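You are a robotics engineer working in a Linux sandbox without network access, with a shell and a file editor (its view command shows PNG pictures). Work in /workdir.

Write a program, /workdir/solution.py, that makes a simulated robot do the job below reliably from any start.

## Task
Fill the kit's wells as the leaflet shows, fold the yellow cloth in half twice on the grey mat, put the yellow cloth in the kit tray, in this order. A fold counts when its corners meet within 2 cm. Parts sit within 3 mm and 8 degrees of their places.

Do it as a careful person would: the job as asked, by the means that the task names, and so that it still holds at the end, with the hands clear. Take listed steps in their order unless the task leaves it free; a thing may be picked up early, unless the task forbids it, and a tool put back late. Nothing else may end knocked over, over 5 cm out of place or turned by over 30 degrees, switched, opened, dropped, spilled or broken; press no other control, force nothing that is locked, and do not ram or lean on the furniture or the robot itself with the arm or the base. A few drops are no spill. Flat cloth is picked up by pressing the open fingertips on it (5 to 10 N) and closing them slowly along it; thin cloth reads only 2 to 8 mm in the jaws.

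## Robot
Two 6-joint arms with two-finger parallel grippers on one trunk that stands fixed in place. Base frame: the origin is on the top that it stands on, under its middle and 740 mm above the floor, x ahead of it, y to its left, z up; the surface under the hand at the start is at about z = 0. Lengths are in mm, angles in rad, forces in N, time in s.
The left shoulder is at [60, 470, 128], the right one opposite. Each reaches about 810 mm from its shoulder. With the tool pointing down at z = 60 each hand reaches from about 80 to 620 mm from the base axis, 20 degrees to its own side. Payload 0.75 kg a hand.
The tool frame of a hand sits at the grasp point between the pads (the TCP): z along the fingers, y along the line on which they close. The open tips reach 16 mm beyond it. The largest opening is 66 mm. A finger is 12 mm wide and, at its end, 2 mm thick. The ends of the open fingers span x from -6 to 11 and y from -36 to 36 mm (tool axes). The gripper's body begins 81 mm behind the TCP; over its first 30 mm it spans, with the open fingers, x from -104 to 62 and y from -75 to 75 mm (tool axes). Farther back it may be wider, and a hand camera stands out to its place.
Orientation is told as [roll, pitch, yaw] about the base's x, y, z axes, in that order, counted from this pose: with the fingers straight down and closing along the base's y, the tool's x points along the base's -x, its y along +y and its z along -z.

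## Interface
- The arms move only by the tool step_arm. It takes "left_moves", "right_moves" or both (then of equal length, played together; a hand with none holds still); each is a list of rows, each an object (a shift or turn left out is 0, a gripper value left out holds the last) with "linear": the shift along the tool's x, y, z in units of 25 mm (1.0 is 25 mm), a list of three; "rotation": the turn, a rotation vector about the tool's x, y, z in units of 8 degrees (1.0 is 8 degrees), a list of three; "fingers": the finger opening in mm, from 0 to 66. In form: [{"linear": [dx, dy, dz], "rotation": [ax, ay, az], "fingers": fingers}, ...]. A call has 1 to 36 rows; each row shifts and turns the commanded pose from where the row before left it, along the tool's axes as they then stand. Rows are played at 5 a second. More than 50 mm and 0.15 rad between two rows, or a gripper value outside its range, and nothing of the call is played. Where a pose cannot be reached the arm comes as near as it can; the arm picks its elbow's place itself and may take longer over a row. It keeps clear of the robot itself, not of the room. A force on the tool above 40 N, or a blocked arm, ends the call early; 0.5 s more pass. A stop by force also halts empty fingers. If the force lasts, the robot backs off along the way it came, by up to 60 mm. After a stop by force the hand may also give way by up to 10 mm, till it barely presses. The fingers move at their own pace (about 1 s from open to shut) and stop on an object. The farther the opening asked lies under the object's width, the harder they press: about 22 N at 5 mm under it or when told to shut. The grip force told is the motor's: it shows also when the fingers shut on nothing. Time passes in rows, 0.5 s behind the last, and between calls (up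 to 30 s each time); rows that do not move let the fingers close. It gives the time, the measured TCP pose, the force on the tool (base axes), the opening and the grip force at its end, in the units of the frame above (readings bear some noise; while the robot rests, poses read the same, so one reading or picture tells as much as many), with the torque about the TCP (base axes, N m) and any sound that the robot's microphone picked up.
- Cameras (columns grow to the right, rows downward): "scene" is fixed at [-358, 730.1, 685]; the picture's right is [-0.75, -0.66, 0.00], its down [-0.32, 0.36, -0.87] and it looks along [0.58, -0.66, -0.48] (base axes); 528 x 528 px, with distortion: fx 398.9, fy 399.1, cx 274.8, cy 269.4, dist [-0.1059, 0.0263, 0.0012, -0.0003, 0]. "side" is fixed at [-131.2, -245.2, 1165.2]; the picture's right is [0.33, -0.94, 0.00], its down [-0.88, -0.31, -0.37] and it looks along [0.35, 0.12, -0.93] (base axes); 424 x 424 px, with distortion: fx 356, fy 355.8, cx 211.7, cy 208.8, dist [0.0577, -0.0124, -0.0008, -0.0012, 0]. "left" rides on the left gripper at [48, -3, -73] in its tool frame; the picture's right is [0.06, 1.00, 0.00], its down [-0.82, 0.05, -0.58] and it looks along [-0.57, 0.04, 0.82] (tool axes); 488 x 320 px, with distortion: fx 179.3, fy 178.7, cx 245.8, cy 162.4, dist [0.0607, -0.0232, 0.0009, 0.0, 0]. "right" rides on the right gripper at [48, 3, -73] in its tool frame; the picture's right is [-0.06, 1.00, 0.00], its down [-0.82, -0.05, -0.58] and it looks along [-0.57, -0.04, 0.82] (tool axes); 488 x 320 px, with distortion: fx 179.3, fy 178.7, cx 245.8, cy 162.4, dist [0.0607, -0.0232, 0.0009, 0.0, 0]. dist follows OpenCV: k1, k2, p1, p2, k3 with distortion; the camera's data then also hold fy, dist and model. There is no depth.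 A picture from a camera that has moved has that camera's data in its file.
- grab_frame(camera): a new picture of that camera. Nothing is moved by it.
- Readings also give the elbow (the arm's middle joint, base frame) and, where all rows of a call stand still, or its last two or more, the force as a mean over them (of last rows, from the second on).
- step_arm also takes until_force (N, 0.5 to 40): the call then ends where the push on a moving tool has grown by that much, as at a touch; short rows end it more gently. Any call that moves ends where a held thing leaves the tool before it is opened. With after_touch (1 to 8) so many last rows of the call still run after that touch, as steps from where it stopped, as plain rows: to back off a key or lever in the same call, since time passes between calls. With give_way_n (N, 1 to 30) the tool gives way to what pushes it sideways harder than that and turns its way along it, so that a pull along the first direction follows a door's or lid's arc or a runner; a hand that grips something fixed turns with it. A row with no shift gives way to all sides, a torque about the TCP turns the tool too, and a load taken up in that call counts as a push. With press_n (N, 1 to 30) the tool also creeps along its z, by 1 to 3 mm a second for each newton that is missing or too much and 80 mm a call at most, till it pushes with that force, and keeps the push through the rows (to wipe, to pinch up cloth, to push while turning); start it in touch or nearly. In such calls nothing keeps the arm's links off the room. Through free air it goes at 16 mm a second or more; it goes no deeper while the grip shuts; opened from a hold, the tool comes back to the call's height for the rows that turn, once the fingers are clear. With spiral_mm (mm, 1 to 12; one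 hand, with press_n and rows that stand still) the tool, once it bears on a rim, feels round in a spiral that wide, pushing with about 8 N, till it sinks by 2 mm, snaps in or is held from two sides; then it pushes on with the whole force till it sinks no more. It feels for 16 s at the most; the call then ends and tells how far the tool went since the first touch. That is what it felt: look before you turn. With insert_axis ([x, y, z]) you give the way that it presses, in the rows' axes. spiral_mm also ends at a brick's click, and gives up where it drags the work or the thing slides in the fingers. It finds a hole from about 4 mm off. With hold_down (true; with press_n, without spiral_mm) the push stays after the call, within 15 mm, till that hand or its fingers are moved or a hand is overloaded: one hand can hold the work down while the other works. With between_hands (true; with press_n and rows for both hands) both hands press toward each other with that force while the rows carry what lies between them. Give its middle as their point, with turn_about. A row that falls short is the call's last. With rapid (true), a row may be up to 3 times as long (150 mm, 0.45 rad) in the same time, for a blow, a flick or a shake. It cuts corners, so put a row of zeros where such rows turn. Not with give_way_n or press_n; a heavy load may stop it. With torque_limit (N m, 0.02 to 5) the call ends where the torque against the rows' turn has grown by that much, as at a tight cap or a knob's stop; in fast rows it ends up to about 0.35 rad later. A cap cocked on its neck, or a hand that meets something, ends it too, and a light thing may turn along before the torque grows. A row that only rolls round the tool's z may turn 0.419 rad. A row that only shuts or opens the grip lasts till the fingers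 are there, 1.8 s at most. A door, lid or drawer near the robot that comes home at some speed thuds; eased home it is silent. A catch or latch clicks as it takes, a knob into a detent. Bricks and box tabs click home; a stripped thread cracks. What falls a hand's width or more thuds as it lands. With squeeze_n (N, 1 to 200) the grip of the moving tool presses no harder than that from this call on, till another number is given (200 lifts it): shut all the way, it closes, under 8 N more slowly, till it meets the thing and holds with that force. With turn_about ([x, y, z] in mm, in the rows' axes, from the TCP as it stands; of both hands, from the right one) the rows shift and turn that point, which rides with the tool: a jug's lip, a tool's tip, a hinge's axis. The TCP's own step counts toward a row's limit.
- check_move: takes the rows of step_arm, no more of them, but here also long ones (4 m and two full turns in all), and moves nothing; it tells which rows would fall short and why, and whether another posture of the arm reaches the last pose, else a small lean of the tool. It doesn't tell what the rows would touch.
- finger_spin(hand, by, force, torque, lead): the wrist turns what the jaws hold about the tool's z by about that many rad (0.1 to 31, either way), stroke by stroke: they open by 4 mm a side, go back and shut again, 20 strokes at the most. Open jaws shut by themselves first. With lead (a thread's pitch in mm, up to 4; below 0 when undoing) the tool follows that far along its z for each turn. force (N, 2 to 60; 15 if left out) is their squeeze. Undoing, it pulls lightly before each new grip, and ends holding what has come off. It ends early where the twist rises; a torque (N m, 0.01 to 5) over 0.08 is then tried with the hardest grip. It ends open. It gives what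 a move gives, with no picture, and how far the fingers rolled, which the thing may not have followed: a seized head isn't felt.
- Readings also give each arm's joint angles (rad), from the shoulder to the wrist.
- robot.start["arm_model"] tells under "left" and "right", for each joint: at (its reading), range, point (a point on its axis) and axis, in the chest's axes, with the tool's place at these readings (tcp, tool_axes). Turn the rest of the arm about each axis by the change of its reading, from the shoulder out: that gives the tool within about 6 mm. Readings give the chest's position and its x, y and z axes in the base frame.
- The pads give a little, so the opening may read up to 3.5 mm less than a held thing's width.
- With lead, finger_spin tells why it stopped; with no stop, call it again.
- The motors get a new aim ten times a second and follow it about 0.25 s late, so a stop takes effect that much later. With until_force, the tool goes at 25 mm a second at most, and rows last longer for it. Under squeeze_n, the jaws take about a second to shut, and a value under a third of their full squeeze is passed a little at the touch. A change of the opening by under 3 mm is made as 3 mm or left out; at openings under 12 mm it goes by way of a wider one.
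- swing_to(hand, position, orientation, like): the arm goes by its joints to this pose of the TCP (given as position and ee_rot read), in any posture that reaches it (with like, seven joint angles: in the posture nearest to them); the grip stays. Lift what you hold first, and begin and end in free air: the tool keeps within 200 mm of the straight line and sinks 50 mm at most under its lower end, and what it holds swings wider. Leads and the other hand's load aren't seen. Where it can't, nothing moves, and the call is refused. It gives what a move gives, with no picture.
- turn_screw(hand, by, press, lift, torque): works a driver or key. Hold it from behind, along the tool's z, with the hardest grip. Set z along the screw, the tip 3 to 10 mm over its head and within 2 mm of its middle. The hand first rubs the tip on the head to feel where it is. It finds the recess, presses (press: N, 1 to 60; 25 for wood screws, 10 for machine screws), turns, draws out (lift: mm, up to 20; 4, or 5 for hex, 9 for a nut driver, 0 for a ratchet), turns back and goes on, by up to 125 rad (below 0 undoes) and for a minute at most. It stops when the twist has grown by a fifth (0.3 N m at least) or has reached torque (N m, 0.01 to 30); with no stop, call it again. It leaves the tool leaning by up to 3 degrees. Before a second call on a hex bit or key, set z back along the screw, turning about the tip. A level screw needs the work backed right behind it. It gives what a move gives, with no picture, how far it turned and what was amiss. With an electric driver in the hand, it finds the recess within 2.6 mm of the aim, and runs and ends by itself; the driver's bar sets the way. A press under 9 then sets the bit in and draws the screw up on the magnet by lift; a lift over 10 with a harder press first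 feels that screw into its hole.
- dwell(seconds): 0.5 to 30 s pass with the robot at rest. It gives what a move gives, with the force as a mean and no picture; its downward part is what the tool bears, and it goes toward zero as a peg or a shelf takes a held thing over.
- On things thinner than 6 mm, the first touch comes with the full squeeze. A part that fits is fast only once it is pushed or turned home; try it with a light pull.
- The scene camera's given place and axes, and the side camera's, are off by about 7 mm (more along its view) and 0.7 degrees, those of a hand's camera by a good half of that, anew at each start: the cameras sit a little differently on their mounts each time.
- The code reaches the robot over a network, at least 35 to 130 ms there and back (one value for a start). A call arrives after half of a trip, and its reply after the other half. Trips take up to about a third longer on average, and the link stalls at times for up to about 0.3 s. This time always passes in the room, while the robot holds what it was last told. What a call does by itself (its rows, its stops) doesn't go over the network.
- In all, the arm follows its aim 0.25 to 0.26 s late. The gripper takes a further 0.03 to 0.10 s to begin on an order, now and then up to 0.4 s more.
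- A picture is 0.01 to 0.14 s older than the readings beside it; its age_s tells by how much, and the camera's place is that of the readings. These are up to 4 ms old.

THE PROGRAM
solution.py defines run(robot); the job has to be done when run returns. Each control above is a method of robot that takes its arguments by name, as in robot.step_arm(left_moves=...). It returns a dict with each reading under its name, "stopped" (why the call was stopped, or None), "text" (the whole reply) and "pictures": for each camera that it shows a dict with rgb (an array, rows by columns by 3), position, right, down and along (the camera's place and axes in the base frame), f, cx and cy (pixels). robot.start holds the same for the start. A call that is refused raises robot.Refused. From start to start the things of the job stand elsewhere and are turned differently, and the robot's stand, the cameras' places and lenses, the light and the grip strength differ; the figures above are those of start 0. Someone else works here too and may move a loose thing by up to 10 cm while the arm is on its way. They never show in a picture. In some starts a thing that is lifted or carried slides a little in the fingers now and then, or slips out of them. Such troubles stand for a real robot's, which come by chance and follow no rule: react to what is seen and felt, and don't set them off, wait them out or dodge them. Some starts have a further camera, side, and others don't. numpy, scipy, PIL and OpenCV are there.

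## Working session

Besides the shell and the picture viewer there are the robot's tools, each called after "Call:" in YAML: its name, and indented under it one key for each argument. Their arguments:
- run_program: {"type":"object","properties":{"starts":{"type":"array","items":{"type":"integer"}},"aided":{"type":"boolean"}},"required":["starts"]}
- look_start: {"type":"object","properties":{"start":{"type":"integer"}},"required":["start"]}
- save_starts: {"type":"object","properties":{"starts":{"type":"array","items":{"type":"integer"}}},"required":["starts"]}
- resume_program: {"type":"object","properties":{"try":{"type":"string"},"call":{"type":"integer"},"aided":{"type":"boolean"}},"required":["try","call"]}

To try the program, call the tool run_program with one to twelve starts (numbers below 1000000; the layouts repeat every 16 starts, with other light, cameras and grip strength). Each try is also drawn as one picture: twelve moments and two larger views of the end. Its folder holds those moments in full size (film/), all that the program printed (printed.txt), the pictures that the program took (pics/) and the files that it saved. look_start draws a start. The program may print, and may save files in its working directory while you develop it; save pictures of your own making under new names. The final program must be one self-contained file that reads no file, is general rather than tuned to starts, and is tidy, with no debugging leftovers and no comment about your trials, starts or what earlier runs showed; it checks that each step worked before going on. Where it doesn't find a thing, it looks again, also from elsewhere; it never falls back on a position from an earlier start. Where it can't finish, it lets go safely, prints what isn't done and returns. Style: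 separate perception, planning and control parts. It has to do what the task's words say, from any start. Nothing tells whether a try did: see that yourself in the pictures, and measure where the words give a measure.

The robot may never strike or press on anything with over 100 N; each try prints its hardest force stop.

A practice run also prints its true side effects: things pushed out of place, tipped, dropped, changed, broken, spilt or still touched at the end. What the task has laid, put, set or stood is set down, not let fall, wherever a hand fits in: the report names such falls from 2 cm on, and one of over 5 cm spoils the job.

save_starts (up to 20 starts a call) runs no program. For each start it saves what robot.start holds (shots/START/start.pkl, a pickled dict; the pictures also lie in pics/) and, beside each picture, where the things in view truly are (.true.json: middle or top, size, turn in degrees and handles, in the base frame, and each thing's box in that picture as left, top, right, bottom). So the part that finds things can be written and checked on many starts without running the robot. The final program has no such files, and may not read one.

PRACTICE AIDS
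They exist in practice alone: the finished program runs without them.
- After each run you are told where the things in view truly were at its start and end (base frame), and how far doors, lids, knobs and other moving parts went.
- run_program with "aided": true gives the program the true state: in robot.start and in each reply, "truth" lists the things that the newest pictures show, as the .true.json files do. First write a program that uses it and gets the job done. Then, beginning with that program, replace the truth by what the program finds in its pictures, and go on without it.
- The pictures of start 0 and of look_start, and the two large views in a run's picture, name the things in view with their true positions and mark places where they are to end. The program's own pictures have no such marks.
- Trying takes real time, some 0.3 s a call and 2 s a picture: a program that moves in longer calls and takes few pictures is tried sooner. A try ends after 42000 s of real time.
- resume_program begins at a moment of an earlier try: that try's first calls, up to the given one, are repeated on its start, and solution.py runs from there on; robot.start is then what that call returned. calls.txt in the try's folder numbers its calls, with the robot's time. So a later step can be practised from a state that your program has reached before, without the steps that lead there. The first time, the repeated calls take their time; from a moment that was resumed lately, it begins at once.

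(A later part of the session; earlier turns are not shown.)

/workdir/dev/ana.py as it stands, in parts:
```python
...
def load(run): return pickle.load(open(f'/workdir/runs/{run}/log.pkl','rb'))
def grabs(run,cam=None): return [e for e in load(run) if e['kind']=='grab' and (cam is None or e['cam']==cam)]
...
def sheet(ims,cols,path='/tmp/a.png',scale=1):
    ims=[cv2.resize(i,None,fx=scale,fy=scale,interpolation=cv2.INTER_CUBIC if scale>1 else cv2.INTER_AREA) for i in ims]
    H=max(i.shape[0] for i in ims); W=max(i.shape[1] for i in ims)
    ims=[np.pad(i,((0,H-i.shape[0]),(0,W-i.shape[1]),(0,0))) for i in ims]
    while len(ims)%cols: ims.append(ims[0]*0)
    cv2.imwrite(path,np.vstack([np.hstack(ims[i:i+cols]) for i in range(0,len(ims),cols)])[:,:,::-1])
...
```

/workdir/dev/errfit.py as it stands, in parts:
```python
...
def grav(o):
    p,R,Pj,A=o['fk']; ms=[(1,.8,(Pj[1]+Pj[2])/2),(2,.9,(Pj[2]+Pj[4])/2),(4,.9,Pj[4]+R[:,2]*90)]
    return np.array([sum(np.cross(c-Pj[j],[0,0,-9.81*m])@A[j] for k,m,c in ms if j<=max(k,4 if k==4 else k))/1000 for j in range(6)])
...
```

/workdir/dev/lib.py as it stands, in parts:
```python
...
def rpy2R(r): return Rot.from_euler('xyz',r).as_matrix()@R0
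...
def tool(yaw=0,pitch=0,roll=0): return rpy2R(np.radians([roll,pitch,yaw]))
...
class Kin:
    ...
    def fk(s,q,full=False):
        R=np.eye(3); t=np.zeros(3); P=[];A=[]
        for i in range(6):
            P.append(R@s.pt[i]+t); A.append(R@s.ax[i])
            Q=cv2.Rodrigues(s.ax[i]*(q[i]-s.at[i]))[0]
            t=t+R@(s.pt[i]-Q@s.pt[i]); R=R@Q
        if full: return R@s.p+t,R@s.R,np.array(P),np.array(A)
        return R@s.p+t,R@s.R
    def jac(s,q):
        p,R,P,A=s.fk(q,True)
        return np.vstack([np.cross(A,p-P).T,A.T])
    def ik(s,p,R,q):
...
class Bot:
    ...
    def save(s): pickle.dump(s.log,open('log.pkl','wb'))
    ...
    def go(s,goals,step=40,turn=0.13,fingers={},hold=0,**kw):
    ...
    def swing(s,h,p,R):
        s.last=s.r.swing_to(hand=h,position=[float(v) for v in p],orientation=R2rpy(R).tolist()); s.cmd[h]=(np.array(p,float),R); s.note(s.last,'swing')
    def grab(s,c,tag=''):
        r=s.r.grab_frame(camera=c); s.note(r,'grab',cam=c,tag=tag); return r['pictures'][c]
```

Call:
run_program:
  starts: [1,2,3]
  aided: true

```text
start 1: the program ran to its end; ended at 33 s after 31 calls; force stops 0; side effects: none; picture: runs/005_start1/film.png
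truly, at the start (base frame, mm): swab tube middle [222.0, -388.0, 42.0], turned 154.0 degrees; air blower middle [341.0, -320.0, 49.0], turned 7.0 degrees; dust brush middle [396.0, -107.0, 35.0], turned -61.0 degrees; spray bottle middle [253.0, -461.0, 51.0], turned 87.0 degrees; putty jar middle [422.0, -440.0, 23.0], turned -50.0 degrees; yellow cloth middle [159.0, 97.0, 20.0], its own corners [[88.0, 152.0, 15.0], [149.0, 95.0, 1.0], [111.0, 55.0, 19.0], [198.0, 194.0, 2.0]], 26% lying open; grey mat top [272.0, -70.0, 0.0], turned -90.0 degrees; kit tray top [93.0, -220.0, 4.0], turned -90.0 degrees; scrap tray middle [237.0, 685.0, 12.0], turned -90.0 degrees; kit tray middle [125.0, -220.0, 15.0], turned -90.0 degrees; leaflet middle [526.0, -70.0, 133.0], turned -90.0 degrees; leaflet middle [436.0, 860.0, 133.0], turned -90.0 degrees; parts board middle [107.0, 700.0, 7.0], turned -90.0 degrees
truly, at the end (base frame, mm): swab tube middle [222.0, -388.0, 42.0], turned 154.0 degrees; air blower middle [341.0, -320.0, 49.0], turned 7.0 degrees; dust brush middle [396.0, -107.0, 35.0], turned -61.0 degrees; spray bottle middle [253.0, -461.0, 51.0], turned 87.0 degrees; putty jar middle [422.0, -440.0, 23.0], turned -50.0 degrees; yellow cloth middle [286.0, 183.0, 14.0], its own corners [[255.0, 191.0, 3.0], [222.0, 22.0, 30.0], [213.0, 200.0, 1.0], [382.0, 349.0, 2.0]], 38% lying open; grey mat top [272.0, -70.0, 0.0], turned -90.0 degrees; kit tray top [93.0, -220.0, 4.0], turned -90.0 degrees; kit tray middle [125.0, -220.0, 15.0], turned -90.0 degrees; leaflet middle [526.0, -70.0, 133.0], turned -90.0 degrees
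: [251.3, -299.8, 279.8]
right_ee_rot: [-0.005, 0.002, 1.04]
right_wrist_force: [0.7, -0.3, 1.4]
right_wrist_torque: [-0.04, 0.11, 0.02]
right_finger_gap: 66.0
right_gripper_force: 0.0
right_joint angles: [0.731, -0.326, 0.0, 1.737, -0.005, 1.733, -0.311]
right_elbow: [30.1, -497.0, 430.8]
left joints allow a turn about the tool's z of: [2.269, -3.84]
chest position: [0.1, -0.0, 128.0]
chest axes: [[1.0, 0.0, 0.0], [0.0, 1.0, 0.0], [0.0, 0.0, 1.0]]
stopped in row 8 (left hand): the force on the tool changed by as much as was asked; the commanded pose now lies on the row's line, as far along as the tool got
touch 8.1 [[88.0, 152.0, 15.0], [149.0, 95.0, 1.0], [111.0, 55.0, 19.0], [199.0, 193.0, 2.0]] 0.26 [191.9 167.   15.8] 36.0 [0.3 0.  2.3]
time: 12.2
left_position: [194.0, 164.4, 15.9]
left_ee_rot: [0.026, -0.005, -1.958]
left_wrist_force: [0.6, 0.6, 8.3]
left_mean force: [0.22, 1.3, 9.46]
left_wrist_torque: [-0.02, -0.09, -0.05]
left_finger_gap: 1.9
left_gripper_force: 16.4
left_joint angles: [1.166, 0.155, 0.0, 2.143, -0.021, 0.822, -0.777]
left_elbow: [101.0, 373.1, 415.2]
right_position: [251.3, -299.7, 279.7]
right_ee_rot: [-0.005, 0.002, 1.04]
right_wrist_force: [1.0, -0.7, 1.5]
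right_mean force: [0.39, -0.31, 0.61]
right_wrist_torque: [-0.01, 0.09, 0.08]
right_finger_gap: 66.0
right_gripper_force: 0.1
right_joint angles: [0.731, -0.326, 0.0, 1.737, -0.005, 1.733, -0.311]
right_elbow: [30.1, -497.0, 430.8]
left joints allow a turn about the tool's z of: [2.269, -3.84]
chest position: [0.1, -0.0, 128.0]
chest axes: [[1.0, 0.0, 0.0001], [0.0, 1.0, 0.0001], [-0.0001, -0.0001, 1.0]]
pinch 12.2 [[88.0, 152.0, 15.0], [149.0, 95.0, 1.0], [111.0, 55.0, 18.0], [195.0, 171.0, 23.0]] 0.24 [194.  164.4  15.9] 1.9 [0.6 0.6 8.3]
lift 13.8 [[88.0, 152.0, 15.0], [149.0, 95.0, 1.0], [112.0, 52.0, 14.0], [185.0, 186.0, 75.0]] 0.24 [184.6 174.5  70.2] 1.9 [ 2.3  1.  -3.9]
hang 18.1 [[149.0, 254.0, 165.0], [260.0, 178.0, 31.0], [129.0, 241.0, 152.0], [212.0, 236.0, 433.0]] 0.17 [218.9 219.5 434.9] 1.9 [-3.2  3.6 -8.2]
hang2 20.8 [[189.0, 109.0, 146.0], [240.0, 31.0, 13.0], [154.0, 55.0, 125.0], [193.0, 75.0, 410.0]] 0.15 [199.4  60.4 416. ] 1.9 [ 1.1 -0.7  2.9]
drag 27.4 [[255.0, 191.0, 3.0], [223.0, 19.0, 30.0], [213.0, 200.0, 1.0], [376.0, 340.0, 37.0]] 0.37 [391.3 330.9  35.5] 1.6 [-5.4  1.6 -0.2]
end 32.9 [[255.0, 191.0, 3.0], [222.0, 22.0, 30.0], [213.0, 200.0, 1.0], [382.0, 349.0, 2.0]] 0.38 [327.8 250.7 187.8] 39.7 [ 0.7 -0.5 -2.2]
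real 176.59868478775024 32.9

start 2: the program ran to its end; ended at 40 s after 31 calls; force stops 0; side effects: none; picture: runs/005_start2/film.png
truly, at the start (base frame, mm): swab tube middle [318.0, -190.0, 42.0], turned 9.0 degrees; air blower middle [322.0, -406.0, 49.0], turned 173.0 degrees; dust brush middle [314.0, -60.0, 35.0], turned -148.0 degrees; spray bottle middle [508.0, -360.0, 51.0], turned 13.0 degrees; putty jar middle [343.0, -321.0, 23.0], turned -48.0 degrees; yellow cloth middle [225.0, 87.0, 22.0], its own corners [[141.0, 137.0, 5.0], [207.0, 84.0, 1.0], [187.0, 32.0, 9.0], [271.0, 189.0, 1.0]], 26% lying open; grey mat top [272.0, -70.0, 0.0], turned -90.0 degrees; kit tray top [93.0, -220.0, 4.0], turned -90.0 degrees; scrap tray middle [237.0, 685.0, 12.0], turned -90.0 degrees; kit tray middle [125.0, -220.0, 15.0], turned -90.0 degrees; leaflet middle [436.0, 860.0, 133.0], turned -90.0 degrees
truly, at the end (base frame, mm): swab tube middle [318.0, -190.0, 42.0], turned 9.0 degrees; air blower middle [322.0, -406.0, 49.0], turned 173.0 degrees; dust brush middle [314.0, -60.0, 35.0], turned -148.0 degrees; spray bottle middle [508.0, -360.0, 51.0], turned 13.0 degrees; putty jar middle [343.0, -321.0, 23.0], turned -48.0 degrees; yellow cloth middle [307.0, 220.0, 9.0], its own corners [[311.0, 154.0, 1.0], [203.0, 142.0, 15.0], [266.0, 125.0, 9.0], [425.0, 290.0, 1.0]], 37% lying open; grey mat top [272.0, -70.0, 0.0], turned -90.0 degrees; kit tray top [93.0, -220.0, 4.0], turned -90.0 degrees; leaflet middle [494.0, 34.0, 133.0], turned -93.0 degrees; kit tray middle [125.0, -220.0, 15.0], turned -90.0 degrees
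9]
right_position: [250.3, -301.6, 279.6]
right_ee_rot: [-0.007, 0.009, 1.04]
right_wrist_force: [1.8, 1.0, 2.2]
right_wrist_torque: [-0.04, 0.12, 0.05]
right_finger_gap: 66.0
right_gripper_force: 0.0
right_joint angles: [0.731, -0.33, 0.0, 1.738, -0.009, 1.738, -0.312]
right_elbow: [30.0, -496.9, 431.0]
left joints allow a turn about the tool's z of: [1.92, -4.014]
chest position: [-0.1, -0.1, 128.2]
chest axes: [[1.0, 0.0, 0.0], [0.0, 1.0, 0.0], [0.0, 0.0, 1.0]]
stopped in row 8 (left hand): the force on the tool changed by as much as was asked; the commanded pose now lies on the row's line, as far along as the tool got
touch 8.3 [[141.0, 137.0, 5.0], [207.0, 84.0, 2.0], [187.0, 32.0, 10.0], [270.0, 189.0, 1.0]] 0.25 [263.1 164.7  18.7] 35.8 [0.2 0.  0.8]
time: 18.7
left_position: [265.3, 163.1, 18.0]
left_ee_rot: [0.019, 0.009, -1.995]
left_wrist_force: [-1.0, 1.0, 9.7]
left_mean force: [-1.26, 1.57, 8.74]
left_wrist_torque: [0.0, -0.03, -0.01]
left_finger_gap: 1.8
left_gripper_force: 11.9
left_joint angles: [0.991, 0.25, 0.0, 1.991, -0.023, 0.888, -0.99]
left_elbow: [132.1, 360.0, 403.8]
right_position: [250.0, -301.7, 279.2]
right_ee_rot: [-0.007, 0.009, 1.04]
right_wrist_force: [1.0, 0.3, 1.3]
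right_mean force: [1.63, 0.62, 1.44]
right_wrist_torque: [0.02, 0.03, 0.02]
right_finger_gap: 66.0
right_gripper_force: 0.0
right_joint angles: [0.731, -0.33, 0.0, 1.74, -0.01, 1.738, -0.311]
right_elbow: [30.0, -496.9, 431.0]
left joints allow a turn about the tool's z of: [1.92, -4.014]
chest position: [-0.1, -0.1, 128.2]
chest axes: [[1.0, 0.0, 0.0001], [0.0, 1.0, 0.0], [-0.0001, 0.0, 1.0]]
pinch 18.7 [[141.0, 137.0, 5.0], [207.0, 84.0, 1.0], [185.0, 30.0, 3.0], [265.0, 190.0, 1.0]] 0.24 [265.3 163.1  18. ] 1.8 [-1.   1.   9.7]
lift 20.4 [[141.0, 137.0, 5.0], [207.0, 84.0, 1.0], [186.0, 26.0, 1.0], [228.0, 174.0, 17.0]] 0.24 [257.7 170.6  65.5] 1.6 [ 1.1  0.7 -4.2]
hang 24.7 [[209.0, 156.0, 191.0], [226.0, 260.0, 88.0], [186.0, 209.0, 171.0], [195.0, 166.0, 401.0]] 0.13 [219.8 219.4 433.6] 1.6 [-2.7  3.9 -7.6]
hang2 27.3 [[213.0, -4.0, 184.0], [187.0, 107.0, 81.0], [157.0, 41.0, 163.0], [201.0, -3.0, 394.0]] 0.14 [202.4  61.2 414.4] 1.6 [1.7 0.3 3.2]
drag 33.9 [[312.0, 153.0, 1.0], [203.0, 135.0, 15.0], [267.0, 122.0, 10.0], [422.0, 293.0, 1.0]] 0.37 [391.7 329.7  32.2] 1.6 [-4.9  2.1  0.6]
end 40.3 [[311.0, 154.0, 1.0], [203.0, 142.0, 15.0], [266.0, 125.0, 9.0], [425.0, 290.0, 1.0]] 0.37 [328.3 252.8 186.1] 39.6 [ 0.4 -0.1 -3.6]
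real 235.6514437198639 40.3

start 3: the program ran to its end; ended at 38 s after 31 calls; force stops 0; side effects: none; picture: runs/005_start3/film.png
truly, at the start (base frame, mm): swab tube middle [306.0, 11.0, 42.0], turned -102.0 degrees; air blower middle [336.0, -263.0, 49.0], turned 91.0 degrees; dust brush middle [398.0, -360.0, 35.0], turned -177.0 degrees; spray bottle middle [311.0, -344.0, 51.0], turned -143.0 degrees; putty jar middle [416.0, -433.0, 23.0], turned -75.0 degrees; yellow cloth middle [233.0, 100.0, 22.0], its own corners [[152.0, 150.0, 5.0], [220.0, 94.0, 1.0], [197.0, 60.0, 22.0], [280.0, 206.0, 1.0]], 24% lying open; grey mat top [272.0, -70.0, 0.0], turned -90.0 degrees; kit tray top [93.0, -220.0, 4.0], turned -90.0 degrees; kit tray middle [125.0, -220.0, 15.0], turned -90.0 degrees; leaflet middle [527.0, -95.0, 133.0], turned -91.0 degrees; scrap tray middle [237.0, 685.0, 12.0], turned -90.0 degrees; leaflet middle [436.0, 860.0, 133.0], turned -90.0 degrees
truly, at the end (base frame, mm): swab tube middle [306.0, 11.0, 42.0], turned -102.0 degrees; air blower middle [336.0, -263.0, 49.0], turned 91.0 degrees; dust brush middle [398.0, -360.0, 35.0], turned -177.0 degrees; spray bottle middle [311.0, -344.0, 51.0], turned -143.0 degrees; putty jar middle [416.0, -433.0, 23.0], turned -75.0 degrees; yellow cloth middle [235.0, 100.0, 21.0], its own corners [[152.0, 149.0, 6.0], [220.0, 94.0, 1.0], [217.0, 57.0, 31.0], [276.0, 210.0, 1.0]], 26% lying open; grey mat top [272.0, -70.0, 0.0], turned -90.0 degrees; kit tray top [93.0, -220.0, 4.0], turned -90.0 degrees; kit tray middle [125.0, -220.0, 15.0], turned -90.0 degrees; leaflet middle [527.0, -95.0, 133.0], turned -91.0 degrees
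ight_position: [252.3, -300.0, 279.5]
right_ee_rot: [-0.003, 0.001, 1.04]
right_wrist_force: [-0.7, -0.7, 0.6]
right_wrist_torque: [-0.02, 0.06, 0.02]
right_finger_gap: 65.9
right_gripper_force: 0.1
right_joint angles: [0.726, -0.325, 0.0, 1.737, -0.003, 1.731, -0.314]
right_elbow: [30.1, -496.1, 431.2]
left joints allow a turn about the tool's z of: [1.92, -4.014]
chest position: [-0.0, 0.2, 128.0]
chest axes: [[1.0, 0.0, 0.0], [0.0, 1.0, 0.0], [0.0, 0.0, 1.0]]
stopped in row 9 (left hand): the force on the tool changed by as much as was asked; the commanded pose now lies on the row's line, as far along as the tool got
touch 8.8 [[152.0, 150.0, 5.0], [220.0, 94.0, 1.0], [197.0, 60.0, 22.0], [281.0, 205.0, 1.0]] 0.25 [272.  178.9  17.1] 36.2 [-1.5  1.4  1.1]
time: 14.4
left_position: [276.1, 175.9, 16.8]
left_ee_rot: [0.033, -0.005, -1.982]
left_wrist_force: [1.8, -0.7, 10.6]
left_mean force: [-0.25, 1.74, 8.94]
left_wrist_torque: [0.1, 0.02, 0.0]
left_finger_gap: 0.0
left_gripper_force: 26.3
left_joint angles: [0.944, 0.23, 0.0, 2.026, -0.019, 0.853, -1.026]
left_elbow: [134.0, 367.1, 406.1]
right_position: [252.3, -299.9, 279.5]
right_ee_rot: [-0.003, 0.001, 1.04]
right_wrist_force: [-0.1, -1.1, 0.5]
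right_mean force: [0.33, -0.45, 0.42]
right_wrist_torque: [-0.05, 0.09, 0.04]
right_finger_gap: 65.9
right_gripper_force: 0.1
right_joint angles: [0.728, -0.325, 0.0, 1.737, -0.003, 1.731, -0.314]
right_elbow: [31.1, -495.9, 431.0]
left joints allow a turn about the tool's z of: [1.92, -4.014]
chest position: [-0.0, 0.2, 128.0]
chest axes: [[1.0, 0.0, 0.0001], [0.0, 1.0, 0.0001], [-0.0001, -0.0001, 1.0]]
pinch 14.4 [[152.0, 149.0, 6.0], [220.0, 94.0, 1.0], [217.0, 58.0, 31.0], [281.0, 205.0, 1.0]] 0.25 [276.1 175.9  16.8] 0.0 [ 1.8 -0.7 10.6]
lift 16.2 [[152.0, 149.0, 6.0], [220.0, 94.0, 1.0], [217.0, 57.0, 31.0], [276.0, 210.0, 1.0]] 0.26 [264.5 186.   66.3] 0.0 [ 1.3  0.2 -4.4]
hang 20.8 [[152.0, 149.0, 6.0], [220.0, 94.0, 1.0], [217.0, 57.0, 31.0], [276.0, 210.0, 1.0]] 0.26 [222.4 219.8 434.2] 0.0 [-2.   3.9 -8.3]
hang2 23.9 [[152.0, 149.0, 6.0], [220.0, 94.0, 1.0], [217.0, 57.0, 31.0], [276.0, 210.0, 1.0]] 0.26 [202.7  58.4 416.9] 0.0 [ 1.1 -0.2  2.4]
drag 30.7 [[152.0, 149.0, 6.0], [220.0, 94.0, 1.0], [217.0, 57.0, 31.0], [276.0, 210.0, 1.0]] 0.26 [391.8 330.5  32.5] 0.0 [-5.9  2.3  0.9]
end 37.0 [[152.0, 149.0, 6.0], [220.0, 94.0, 1.0], [217.0, 57.0, 31.0], [276.0, 210.0, 1.0]] 0.26 [328.8 250.9 186.5] 40.0 [ 0.7 -0.4 -2.5]
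real 117.7197539806366 37.0
```

```bash
cd /workdir; python3 -c "
from dev.ana import *
ims=[]
for s in (1,2,3):
    g=grabs(f'005_start{s}','left')
    ims+=[pic(e)['rgb'] for e in g if e['tag'] in('above','touch','pinch','end')]
sheet(ims,4,scale=1)
ims=[]
for s in (1,2):
    g=grabs(f'005_start{s}')
    ims+=[cv2.resize(pic(e)['rgb'],(500,500)) for e in g if (e['tag'],e['cam']) in(('hang','scene'),('hang2','scene'),('end','side'))]
sheet(ims,3,'/tmp/b.png')
"
```

```text
(no output)
```

View /tmp/a.png

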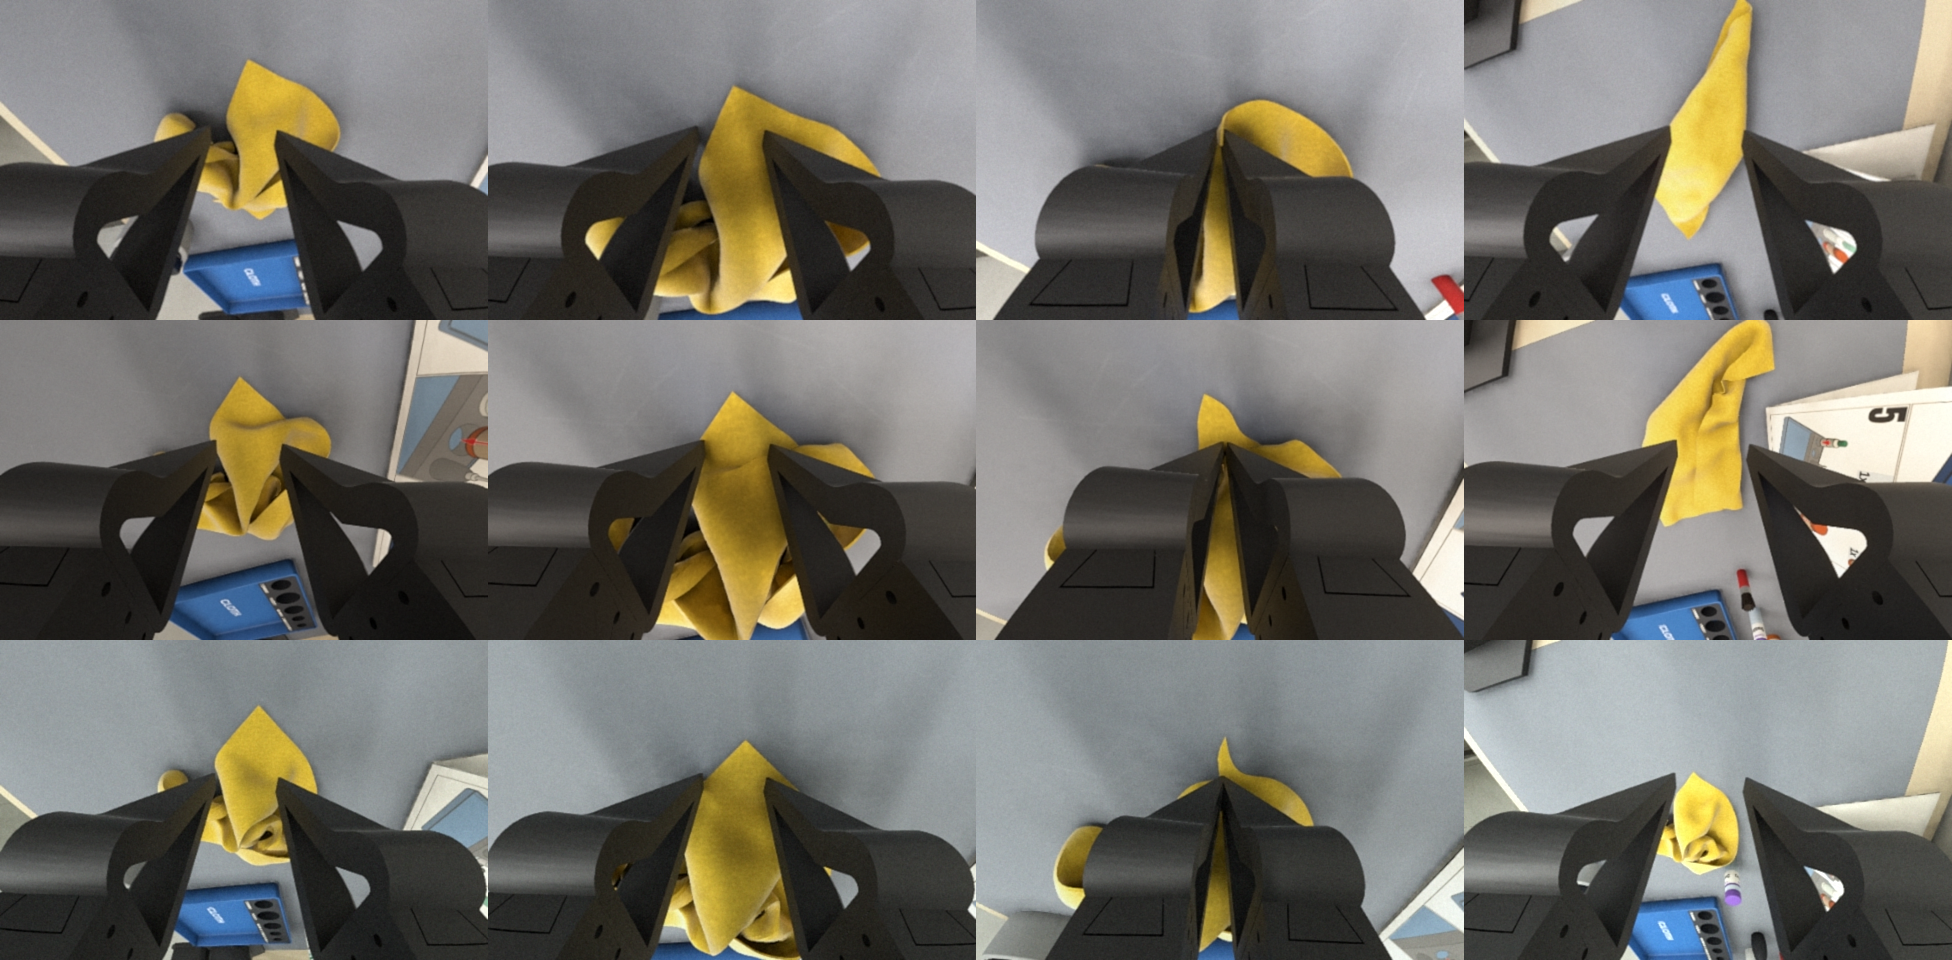

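View /tmp/b.png

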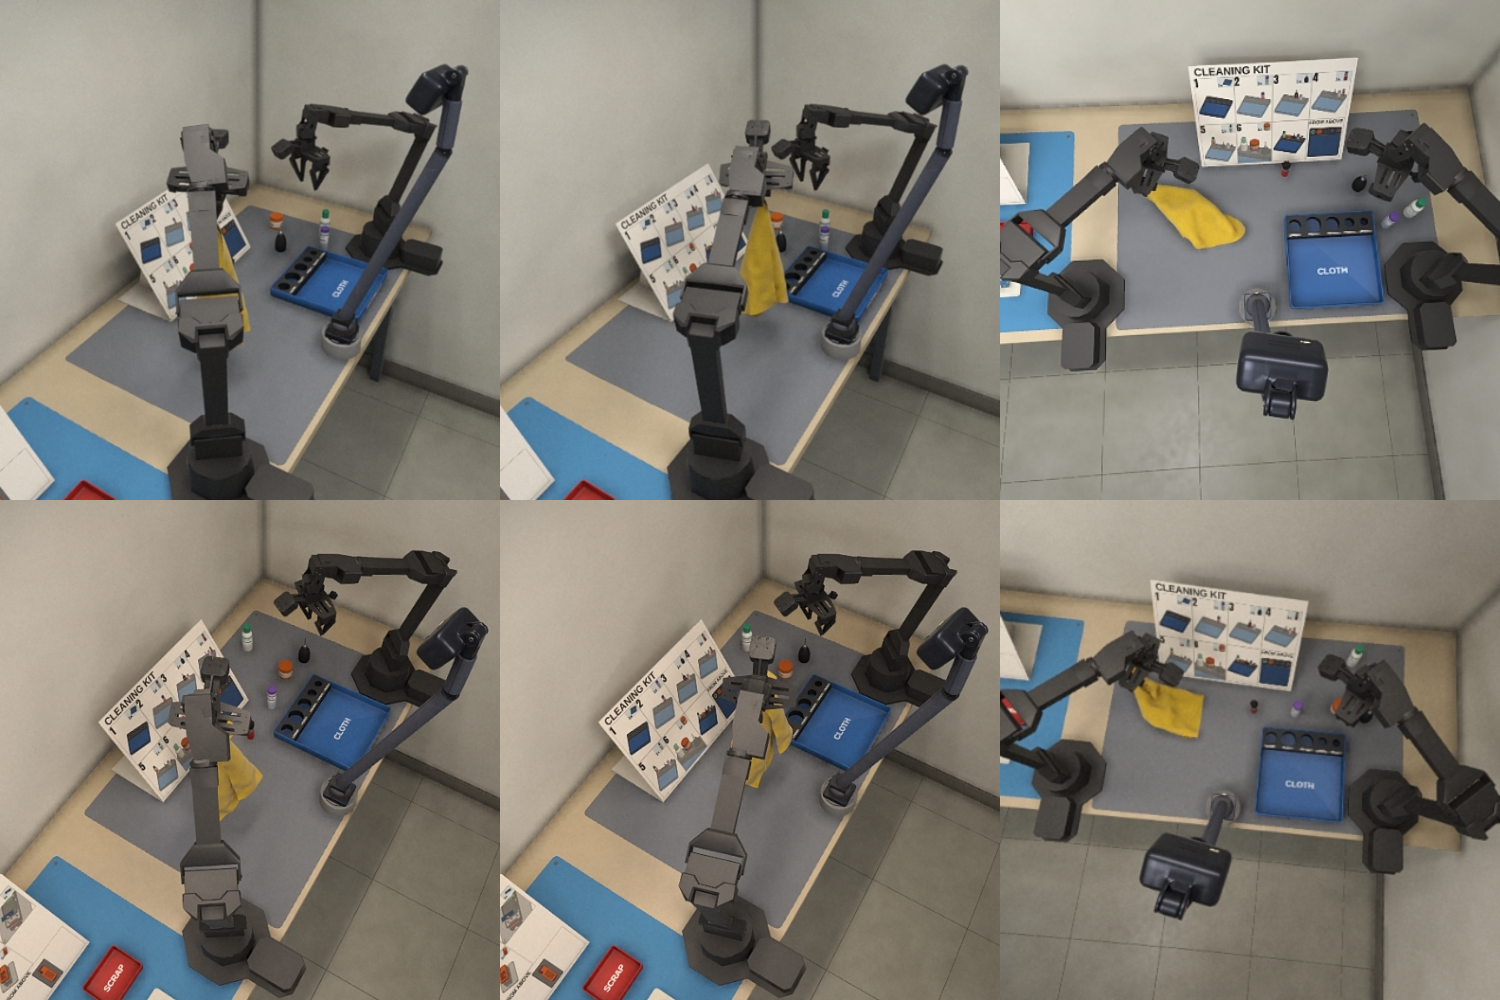

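```bash
cd /workdir
cd dev; cat > fr.py <<'EOF'
from ana import *
from errfit import grav
np.set_printoptions(precision=1,suppress=True,linewidth=220)
for s,h,n in((2,'right',12),(2,'left',10),(5,'left',10),(5,'right',12)):
    L=load(f'004_start{s}'); K=Kin(L[0]['reply']['arm_model'][h]); qp=np.array(L[0]['reply'][h+'_joint angles'])[J]; k=0; print(s,h)
    for e in L:
        if e['kind']!='step' or h+'_moves' not in e['args']: continue
        r=e['reply']; q=np.array(r[h+'_joint angles'])[J]; qc,_=K.ik(*e['cmd'][h],q); qm,_=K.ik(np.array(r[h+'_position']),rpy2R(r[h+'_ee_rot']),q)
        tau=K.jac(q).T@np.r_[r[h+'_wrist_force'],np.array(r[h+'_wrist_torque'])*1000]/1000
        print('dq',np.round((q-qp)*1000).astype(int),'e',(qm-qc)*1000,'qm-q',(qm-q)*1000,'tau',tau*10,'g',grav(dict(fk=K.fk(q,True)))[1:5]); qp=q; k+=1
        if k>=n: break
EOF
python3 fr.py
```

```text
2 right
dq [700 -87  99  -2 -22 700] e [-0.  -4.1  1.8 -2.6  9.9  1.5] qm-q [-0.2  0.3  0.5  0.1 -0.1  0.6] tau [-2.4  1.4 11.1 -1.8  6.6 -1.2] g [ 3.   3.9  0.  -0. ]
dq [ 172   75  134  124 -116  167] e [  2.   -3.3  -8.3 -14.1   4.3  -0.2] qm-q [-0.4 -0.1  0.8  1.3  0.7  1.4] tau [-3.5 -6.7 -7.9 -3.6  1.  -1.3] g [ 3.5  3.9 -0.1 -0.1]
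dq [  58  143  168   11 -312   19] e [ -0.4  -0.7  -6.7 -15.7   2.8   1.6] qm-q [ 0.4  0.4  0.1 -0.2 -0.6  0.2] tau [-1.1 -5.9 -7.9 -1.7 -0.8 -0.9] g [ 4.2  3.6 -0.1 -0.1]
dq [-175  176 -141  155  192 -193] e [  9.   -4.2  10.4 -13.2  -2.6  13.6] qm-q [ 0.6  0.9  0.9  0.7 -0.1 -1.6] tau [ 6.1  3.3 20.6 -0.6  9.9  0.7] g [ 5.1  3.4 -0.2 -0.3]
dq [  25 -408  363 -295 -278   87] e [-5.3  8.2 -5.  -7.5 -0.2 -4.8] qm-q [ 0.2 -0.6  0.1  0.3  0.5 -0.4] tau [ -2.2  -1.8 -17.6  -2.2  -9.3  -0.7] g [ 2.7  3.7  0.  -0. ]
dq [ 317  452 -477   -3   34  317] e [ -3.4   0.5  12.7 -12.   -3.1  -1.6] qm-q [ 0.4 -0.4  1.6 -1.1 -3.2  1.1] tau [-0.6  4.9 25.3 -0.3 14.  -1.2] g [ 5.7  3.8  0.  -0. ]
dq [   2    2   -2   -4    3 -771] e [ -1.8   1.4  11.  -15.1   0.5  13.2] qm-q [ 0.2 -1.5  1.7 -0.7 -2.1  1.9] tau [-1.   6.6 25.2  0.9 13.3  0.9] g [ 5.7  3.8  0.  -0. ]
dq [-115 -234  276    0  -44 -126] e [ 13.4  15.9  -8.9 -14.4   5.4  14.8] qm-q [ 1.  -0.7 -0.2 -0.1  0.6  0. ] tau [  2.7   0.  -19.4   2.2 -12.4   0.9] g [ 4.1  3.7  0.  -0. ]
dq [-185 -224  204   -2    9 -186] e [ 14.6   7.   -5.1 -14.7   0.6  14. ] qm-q [ 1.5  2.3 -1.   1.4 -0.5 -0.4] tau [  3.7  -1.7 -20.4   3.1 -12.9   0.7] g [ 2.7  3.7  0.  -0. ]
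dq [  56  -59   13    4   42 -723] e [  2.9   5.6  -2.8 -12.1  -4.3  10.2] qm-q [ 0.2  1.1 -0.1 -0.5 -0.6  0. ] tau [  1.1  -1.  -14.4   1.4  -9.7   1. ] g [2.4 3.8 0.  0. ]
dq [ 173  222 -184    2  -24  166] e [ -1.9   1.   12.4 -10.   -2.7  -2.9] qm-q [ 0.7  0.8 -1.2 -0.3 -0.7 -0.8] tau [-0.2  4.5 23.  -0.7 12.5 -0.8] g [ 3.8  3.7  0.  -0. ]
dq [ 242   97 -432 -100  672  218] e [ 3.6  3.8 12.2 -9.3 -2.1 -1.3] qm-q [-1.   2.  -1.9  1.3  0.4 -1.1] tau [-0.1  0.3 18.2  1.6  8.6 -1.5] g [ 4.4  3.7  0.1 -0.3]
2 left
dq [ 622 -146  164   -8  -35   99] e [  5.    6.9  -0.7 -12.   -4.    2.8] qm-q [ 1.5  0.6 -0.3 -1.9  0.2  0.8] tau [ -1.3   2.1 -14.9  -0.8 -10.6  -0.5] g [ 3.9  3.9  0.  -0. ]
dq [ 593  331 -274   -7  -40 -443] e [  3.    7.9   8.1 -17.1   4.4  13. ] qm-q [-0.6  2.  -1.5 -0.3  1.2 -0.3] tau [-4.1  4.8 23.1 -0.8 14.1  0.6] g [ 6.1  3.9  0.  -0. ]
dq [  68  358 -360   -2    5  403] e [ -0.4   7.1  14.4 -20.   -1.3  -3.9] qm-q [ 0.1 -0.2  0.6 -0.9 -1.9  1. ] tau [-1.6  9.2 30.1  0.3 22.6 -0.7] g [ 8.1  3.9  0.  -0. ]
dq [ 100  -28  241   -2 -202 -234] e [ -0.1  33.3   2.  -22.5  -1.8  10.7] qm-q [ 0.7  1.6 -0.7 -1.6  0.   0.9] tau [  1.   -4.8 -27.9   1.1 -19.9   0.4] g [ 8.   3.9  0.  -0. ]
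dq [-180  163 -229   61 -103 -192] e [  2.2  12.2   0.2 -24.   12.2   9.8] qm-q [-0.9 -0.9 -0.5  0.4 -0.1  0.2] tau [ 0.5  7.7 30.7 -0.4 25.   0.7] g [ 8.9  4.1 -0.   0.1]
dq [-121 -425  650  129 -362 -188] e [  4.6  31.4  -8.7 -20.8   4.3  11.6] qm-q [ 0.5 -0.3 -0.6  2.4 -0.4 -1.2] tau [  5.3   2.7 -24.1   3.4 -16.5   0.3] g [ 6.6  4.  -0.1  0.2]
dq [ -82  185 -493  -33  517 -540] e [ 11.6   3.3  11.2 -20.3  -0.3   8.6] qm-q [ 1.6 -0.3  0.8 -0.9 -0.8  1.8] tau [ 7.   7.5 28.3  1.  20.   0.7] g [ 7.7  4.  -0.1  0.1]
dq [   9 -703  709  -14 -157  526] e [  6.3  12.7   3.4 -19.7  -9.9   6.4] qm-q [ 0.4  0.4 -0.8  0.3  1.7 -0.2] tau [ -5.5  -4.2 -20.2  -2.1 -11.9  -0.6] g [ 3.4  4.1 -0.1  0.2]
dq [ 379  831 -845 -141  248 1171] e [ -4.1   2.6  25.6 -19.2 -10.3  -4.6] qm-q [-1.  -0.1  0.1  0.3 -0.8  1.2] tau [-0.6 12.8 32.2 -1.1 22.4 -1. ] g [ 8.3  4.   0.  -0. ]
dq [-164 -361  314    0   49 -953] e [ 12.6  25.5  -1.7 -19.4  -3.2   5.4] qm-q [ 0.  -0.5  1.7 -0.7 -1.4 -0.8] tau [ -0.1  -1.7 -27.1  -0.7 -20.7   0.9] g [ 6.2  3.9  0.  -0. ]
5 left
dq [ 628 -145   89  -10   54   99] e [ 7.7 -5.  16.1 -8.9  1.7  0.9] qm-q [ 1.  -0.3 -0.3  1.1 -1.1 -1.1] tau [-0.2  6.8 12.7  0.3  2.8 -0.9] g [ 3.8  3.9  0.  -0. ]
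dq [ 593  344 -295   -9  -49 -438] e [  7.2   7.8   6.9 -18.4   1.1  19.1] qm-q [ 0.5 -0.1  1.5  0.2 -0.1  0.7] tau [-4.2  6.9 25.6 -0.9 15.   1.1] g [ 6.1  3.9  0.  -0. ]
dq [  69  353 -358    2    3  403] e [  4.    4.4  11.7 -18.3  -2.9   1.7] qm-q [ 0.3 -0.   0.4 -1.3  0.4  1.5] tau [ 0.9  8.1 27.9  0.3 21.3 -0.9] g [ 8.1  3.9  0.  -0. ]
dq [  97  -21  231   -2 -190 -239] e [  1.   36.  -11.2 -18.2   7.5   9.3] qm-q [ 0.7  0.2 -1.7  0.6  1.3 -0.6] tau [  2.3   2.3 -24.8   0.6 -21.3   1.1] g [ 8.   3.9  0.  -0. ]
dq [-178  164 -231   63 -106 -194] e [  5.9  17.3 -13.  -21.6  17.    9.4] qm-q [-0.3 -0.7  0.4 -1.3 -0.3  1.8] tau [-5.3 11.4 30.1 -2.8 22.9  0.9] g [ 8.9  4.1 -0.   0.1]
dq [-120 -433  664  120 -368 -185] e [  8.3  28.6  -8.5 -27.6   3.4  14.3] qm-q [-0.  -0.  -0.5  0.5 -0.1  0.5] tau [ -2.7   2.6 -22.4   0.5 -15.7   0.5] g [ 6.6  4.  -0.1  0.2]
dq [ -86  190 -498  -26  520 -534] e [ 11.6   5.6   5.5 -18.9   1.2  15.8] qm-q [ 1.4  0.2 -0.1 -1.8 -1.   2. ] tau [ 3.3  7.4 28.2 -0.2 20.   1. ] g [ 7.7  4.  -0.1  0.1]
dq [  20 -707  705  -14 -147  522] e [ 15.6  10.9  -4.8 -18.9   0.6  10.7] qm-q [-1.4  0.7 -0.  -1.   0.4  0.9] tau [ -4.8  -1.9 -17.9  -2.  -10.3  -0.9] g [ 3.3  4.1 -0.1  0.2]
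dq [ 377  842 -869 -145  258 1171] e [  6.3  11.7  -7.3 -22.   13.   -2.8] qm-q [ 0.4 -0.2  0.8 -0.6  0.3  0.1] tau [-2.9  7.4 27.4 -1.6 21.1 -0.9] g [ 8.3  4.   0.  -0. ]
dq [-179 -372  344    2   28 -958] e [  6.7  24.   -7.1 -19.4   0.5   4.5] qm-q [-0.   0.1 -0.5 -0.7  1.3  0.1] tau [  2.1  -0.9 -23.6   0.9 -18.5   1. ] g [ 6.2  3.9  0.  -0. ]
5 right
dq [394   7 -48  -3  33 393] e [-4.9 -1.  12.1 -4.2 -0.7 -6.6] qm-q [ 0.8  0.4 -0.5 -0.7  0.6  1.3] tau [-1.1  2.1 16.2 -0.8  8.6 -1. ] g [ 3.   3.9  0.  -0. ]
dq [ 170   65  132  130 -110  174] e [-6.5 -9.8  0.6 -9.7 -0.3 -3.8] qm-q [-1.   0.4  0.6  0.5  1.4 -0.2] tau [ -0.3  -9.6 -13.9   0.2  -0.5  -0.9] g [ 3.4  3.9 -0.1 -0.1]
dq [  54  143  161    9 -305   14] e [-13.5  -7.8  -4.9 -12.5   5.6  -4.4] qm-q [-0.7  0.2 -0.4 -0.1  0.5  1.1] tau [-1.7 -9.9 -9.5 -1.3  1.2 -0.8] g [ 4.1  3.7 -0.1 -0.1]
dq [-173  185 -149  154  199 -204] e [ -2.7  -3.6   5.7 -10.9   5.5  -2.5] qm-q [-1.2 -0.5  2.1  0.9 -0.8  0.3] tau [ 5.9  1.4 21.5 -1.6 11.6  0.8] g [ 5.1  3.4 -0.2 -0.3]
dq [  26 -407  358 -292 -276   96] e [-15.7  11.7 -15.8  -0.6  10.4 -13.5] qm-q [-1.2 -0.1  0.1  2.   0.5 -0.1] tau [ -2.9  -2.2 -21.1  -3.5 -11.4  -1.3] g [ 2.8  3.7  0.  -0. ]
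dq [ 325  442 -464   -3   30  326] e [-4.5 -5.9 13.4 -7.2  6.9 -2.3] qm-q [ 0.3  0.1  0.1 -1.4  0.2  0.4] tau [-4.7  5.2 24.3 -2.8 13.2 -1.2] g [ 5.7  3.8  0.  -0. ]
dq [   1    9   -7   -4    0 -774] e [-2.4  2.4  6.  -7.8  6.   8.3] qm-q [ 1.5 -0.5 -0.4  1.4 -0.3 -0.1] tau [-3.   0.6 13.1 -1.3  9.1  0.7] g [ 5.7  3.8  0.  -0. ]
dq [-122 -246  284    2  -42 -133] e [ 4.1  3.1 -2.5 -7.5  9.2  7. ] qm-q [ 0.5 -1.6  0.9 -0.3 -1.3  2.1] tau [  0.5  -1.7 -22.2   0.3 -12.9   0.7] g [ 4.1  3.7  0.  -0. ]
dq [-188 -210  194    4    8 -189] e [  1.    8.  -10.2  -3.    6.3   0.4] qm-q [-0.4  1.2 -1.4 -0.   0.6 -1.2] tau [  3.5  -2.4 -18.3   2.6 -10.1   0.3] g [ 2.7  3.7  0.  -0. ]
dq [  61  -56   11   -6   39 -713] e [-5.2  9.1 -8.7 -7.6 -2.4  7.8] qm-q [-1.3 -0.5  0.7  0.8 -0.3  0.2] tau [ -0.1  -2.  -19.9   1.4 -12.3   1.1] g [2.4 3.8 0.  0. ]
dq [ 173  219 -192    0  -14  162] e [-7.1  1.3 -1.9 -9.9  9.1 -7.3] qm-q [ 2.3 -1.1 -0.8 -1.3 -0.6  1.6] tau [-1.5  4.4 21.4 -2.4 11.  -1.1] g [ 3.8  3.8  0.  -0. ]
dq [ 239   90 -424  -99  665  220] e [-6.3 -3.9  6.2 -8.   2.6 -4.9] qm-q [-1.  -0.8 -1.1  0.4  0.3  0. ] tau [-1.7  3.4 20.7  1.4  7.5 -0.9] g [ 4.4  3.7  0.1 -0.3]
```

```bash
cd /workdir; cat > solution.py <<'EOF'
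import sys; sys.path.insert(0,'/workdir/dev')
from lib import *
def run(robot):
    b=Bot(robot)
    try:
        b.swing('left',[250,200,280],tool(-90,-55)); b.swing('right',[230,-200,200],tool(0))
        b.go({'left':([230,50,280],tool(-90,-55))},hold=1)
        b.grab('left','yaw0')
        b.go({'right':([230,-200,200],tool(90))},hold=1); b.grab('left','yaw90')
        b.go({'right':([230,-200,200],tool(180))},hold=1); b.grab('left','yaw180')
        b.go({'right':([230,-200,200],tool(180))},fingers={'right':20},hold=4); b.grab('left','yaw180g20')
        b.go({'right':([230,-200,200],tool(90))},hold=1); b.grab('left','yaw90g20')
        b.go({'left':([250,300,200],tool(-30,10))},hold=1)
        for g in(66,50,35,20,8,0):
            b.go({'left':([250,300,200],tool(-30,10)),'right':([100,-200,100],tool(90))},fingers={'left':g,'right':g},hold=4); b.grab('right',f'g{g}')
        rng=np.random.default_rng(0)
        for i in range(30):
            p=np.array([230,-220,110])+rng.uniform(-1,1,3)*[30,100,20]*(1 if i%3==0 else 0) if i%3==0 else b.cmd['right'][0]+rng.uniform(-1,1,3)*8
            q=np.array([250,100,80])+rng.uniform(-1,1,3)*[100,100,0]+[0,0,60] if i%3==0 else b.cmd['left'][0]+rng.uniform(-1,1,3)*8
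            p[2]=max(p[2],130)
            b.go({'right':(p,tool(90)),'left':(q+[0,50*(i%3==0),0],tool(-90))},hold=1)
    finally:
        b.save()
EOF
python3 -c "
from dev.ana import *
g=grabs('004_start2','right')
m=np.median([pic(e)['rgb'] for e in g],0).astype(np.uint8)
m=(255*(m/255.)**.6).astype(np.uint8)
sheet([m[105:185,130:210],m[105:185,290:370]],2,scale=7)"
```

```text
(no output)
```

Call:
run_program:
  starts: [6,11]

```text
start 6: the program ran to its end; ended at 67 s after 55 calls; force stops 0; side effects: none; picture: runs/006_start6/film.png
truly, at the start (base frame, mm): swab tube middle [247.0, -26.0, 42.0], turned 55.0 degrees; air blower middle [333.0, -232.0, 49.0], turned -8.0 degrees; dust brush middle [361.0, -5.0, 35.0], turned 151.0 degrees; spray bottle middle [268.0, -422.0, 51.0], turned -173.0 degrees; putty jar middle [376.0, -393.0, 23.0], turned -88.0 degrees; yellow cloth middle [208.0, 52.0, 21.0], its own corners [[151.0, 126.0, 6.0], [201.0, 50.0, 1.0], [159.0, 36.0, 39.0], [279.0, 141.0, 1.0]], 26% lying open; grey mat top [272.0, -70.0, 0.0], turned -90.0 degrees; kit tray top [93.0, -220.0, 4.0], turned -90.0 degrees; scrap tray middle [237.0, 685.0, 12.0], turned -90.0 degrees; kit tray middle [125.0, -220.0, 15.0], turned -90.0 degrees; leaflet middle [526.0, -70.0, 133.0], turned -90.0 degrees; leaflet middle [436.0, 860.0, 133.0], turned -90.0 degrees; parts board middle [107.0, 700.0, 7.0], turned -90.0 degrees
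truly, at the end (base frame, mm): swab tube middle [247.0, -26.0, 42.0], turned 55.0 degrees; air blower middle [333.0, -232.0, 49.0], turned -8.0 degrees; dust brush middle [361.0, -5.0, 35.0], turned 151.0 degrees; spray bottle middle [268.0, -422.0, 51.0], turned -173.0 degrees; putty jar middle [376.0, -393.0, 23.0], turned -88.0 degrees; yellow cloth middle [208.0, 52.0, 21.0], its own corners [[151.0, 126.0, 6.0], [201.0, 50.0, 1.0], [159.0, 36.0, 39.0], [279.0, 141.0, 1.0]], 26% lying open; grey mat top [272.0, -70.0, 0.0], turned -90.0 degrees; kit tray top [93.0, -220.0, 4.0], turned -90.0 degrees; kit tray middle [125.0, -220.0, 15.0], turned -90.0 degrees; leaflet middle [526.0, -70.0, 133.0], turned -90.0 degrees

start 11: the program ran to its end; ended at 69 s after 55 calls; force stops 0; side effects: none; picture: runs/006_start11/film.png
truly, at the start (base frame, mm): swab tube middle [303.0, -67.0, 42.0], turned -129.0 degrees; air blower middle [231.0, -413.0, 49.0], turned 85.0 degrees; dust brush middle [389.0, -97.0, 35.0], turned -158.0 degrees; spray bottle middle [405.0, -331.0, 51.0], turned 56.0 degrees; putty jar middle [335.0, -170.0, 23.0], turned 34.0 degrees; yellow cloth middle [151.0, 38.0, 21.0], its own corners [[81.0, 98.0, 5.0], [137.0, 35.0, 1.0], [122.0, 3.0, 45.0], [184.0, 134.0, 1.0]], 23% lying open; grey mat top [272.0, -70.0, 0.0], turned -90.0 degrees; kit tray top [93.0, -220.0, 4.0], turned -90.0 degrees; scrap tray middle [237.0, 685.0, 12.0], turned -90.0 degrees; kit tray middle [125.0, -220.0, 15.0], turned -90.0 degrees; leaflet middle [436.0, 860.0, 133.0], turned -90.0 degrees; leaflet middle [526.0, -70.0, 133.0], turned -90.0 degrees; new charging board middle [107.0, 700.0, 15.0], turned -90.0 degrees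; parts board middle [107.0, 700.0, 7.0], turned -90.0 degrees
truly, at the end (base frame, mm): swab tube middle [303.0, -67.0, 42.0], turned -129.0 degrees; air blower middle [231.0, -413.0, 49.0], turned 85.0 degrees; dust brush middle [389.0, -97.0, 35.0], turned -158.0 degrees; spray bottle middle [405.0, -331.0, 51.0], turned 56.0 degrees; putty jar middle [335.0, -170.0, 23.0], turned 34.0 degrees; yellow cloth middle [151.0, 38.0, 21.0], its own corners [[81.0, 98.0, 5.0], [137.0, 35.0, 1.0], [122.0, 3.0, 45.0], [184.0, 134.0, 1.0]], 23% lying open; grey mat top [272.0, -70.0, 0.0], turned -90.0 degrees; kit tray top [93.0, -220.0, 4.0], turned -90.0 degrees; kit tray middle [125.0, -220.0, 15.0], turned -90.0 degrees; leaflet middle [526.0, -70.0, 133.0], turned -90.0 degrees
```

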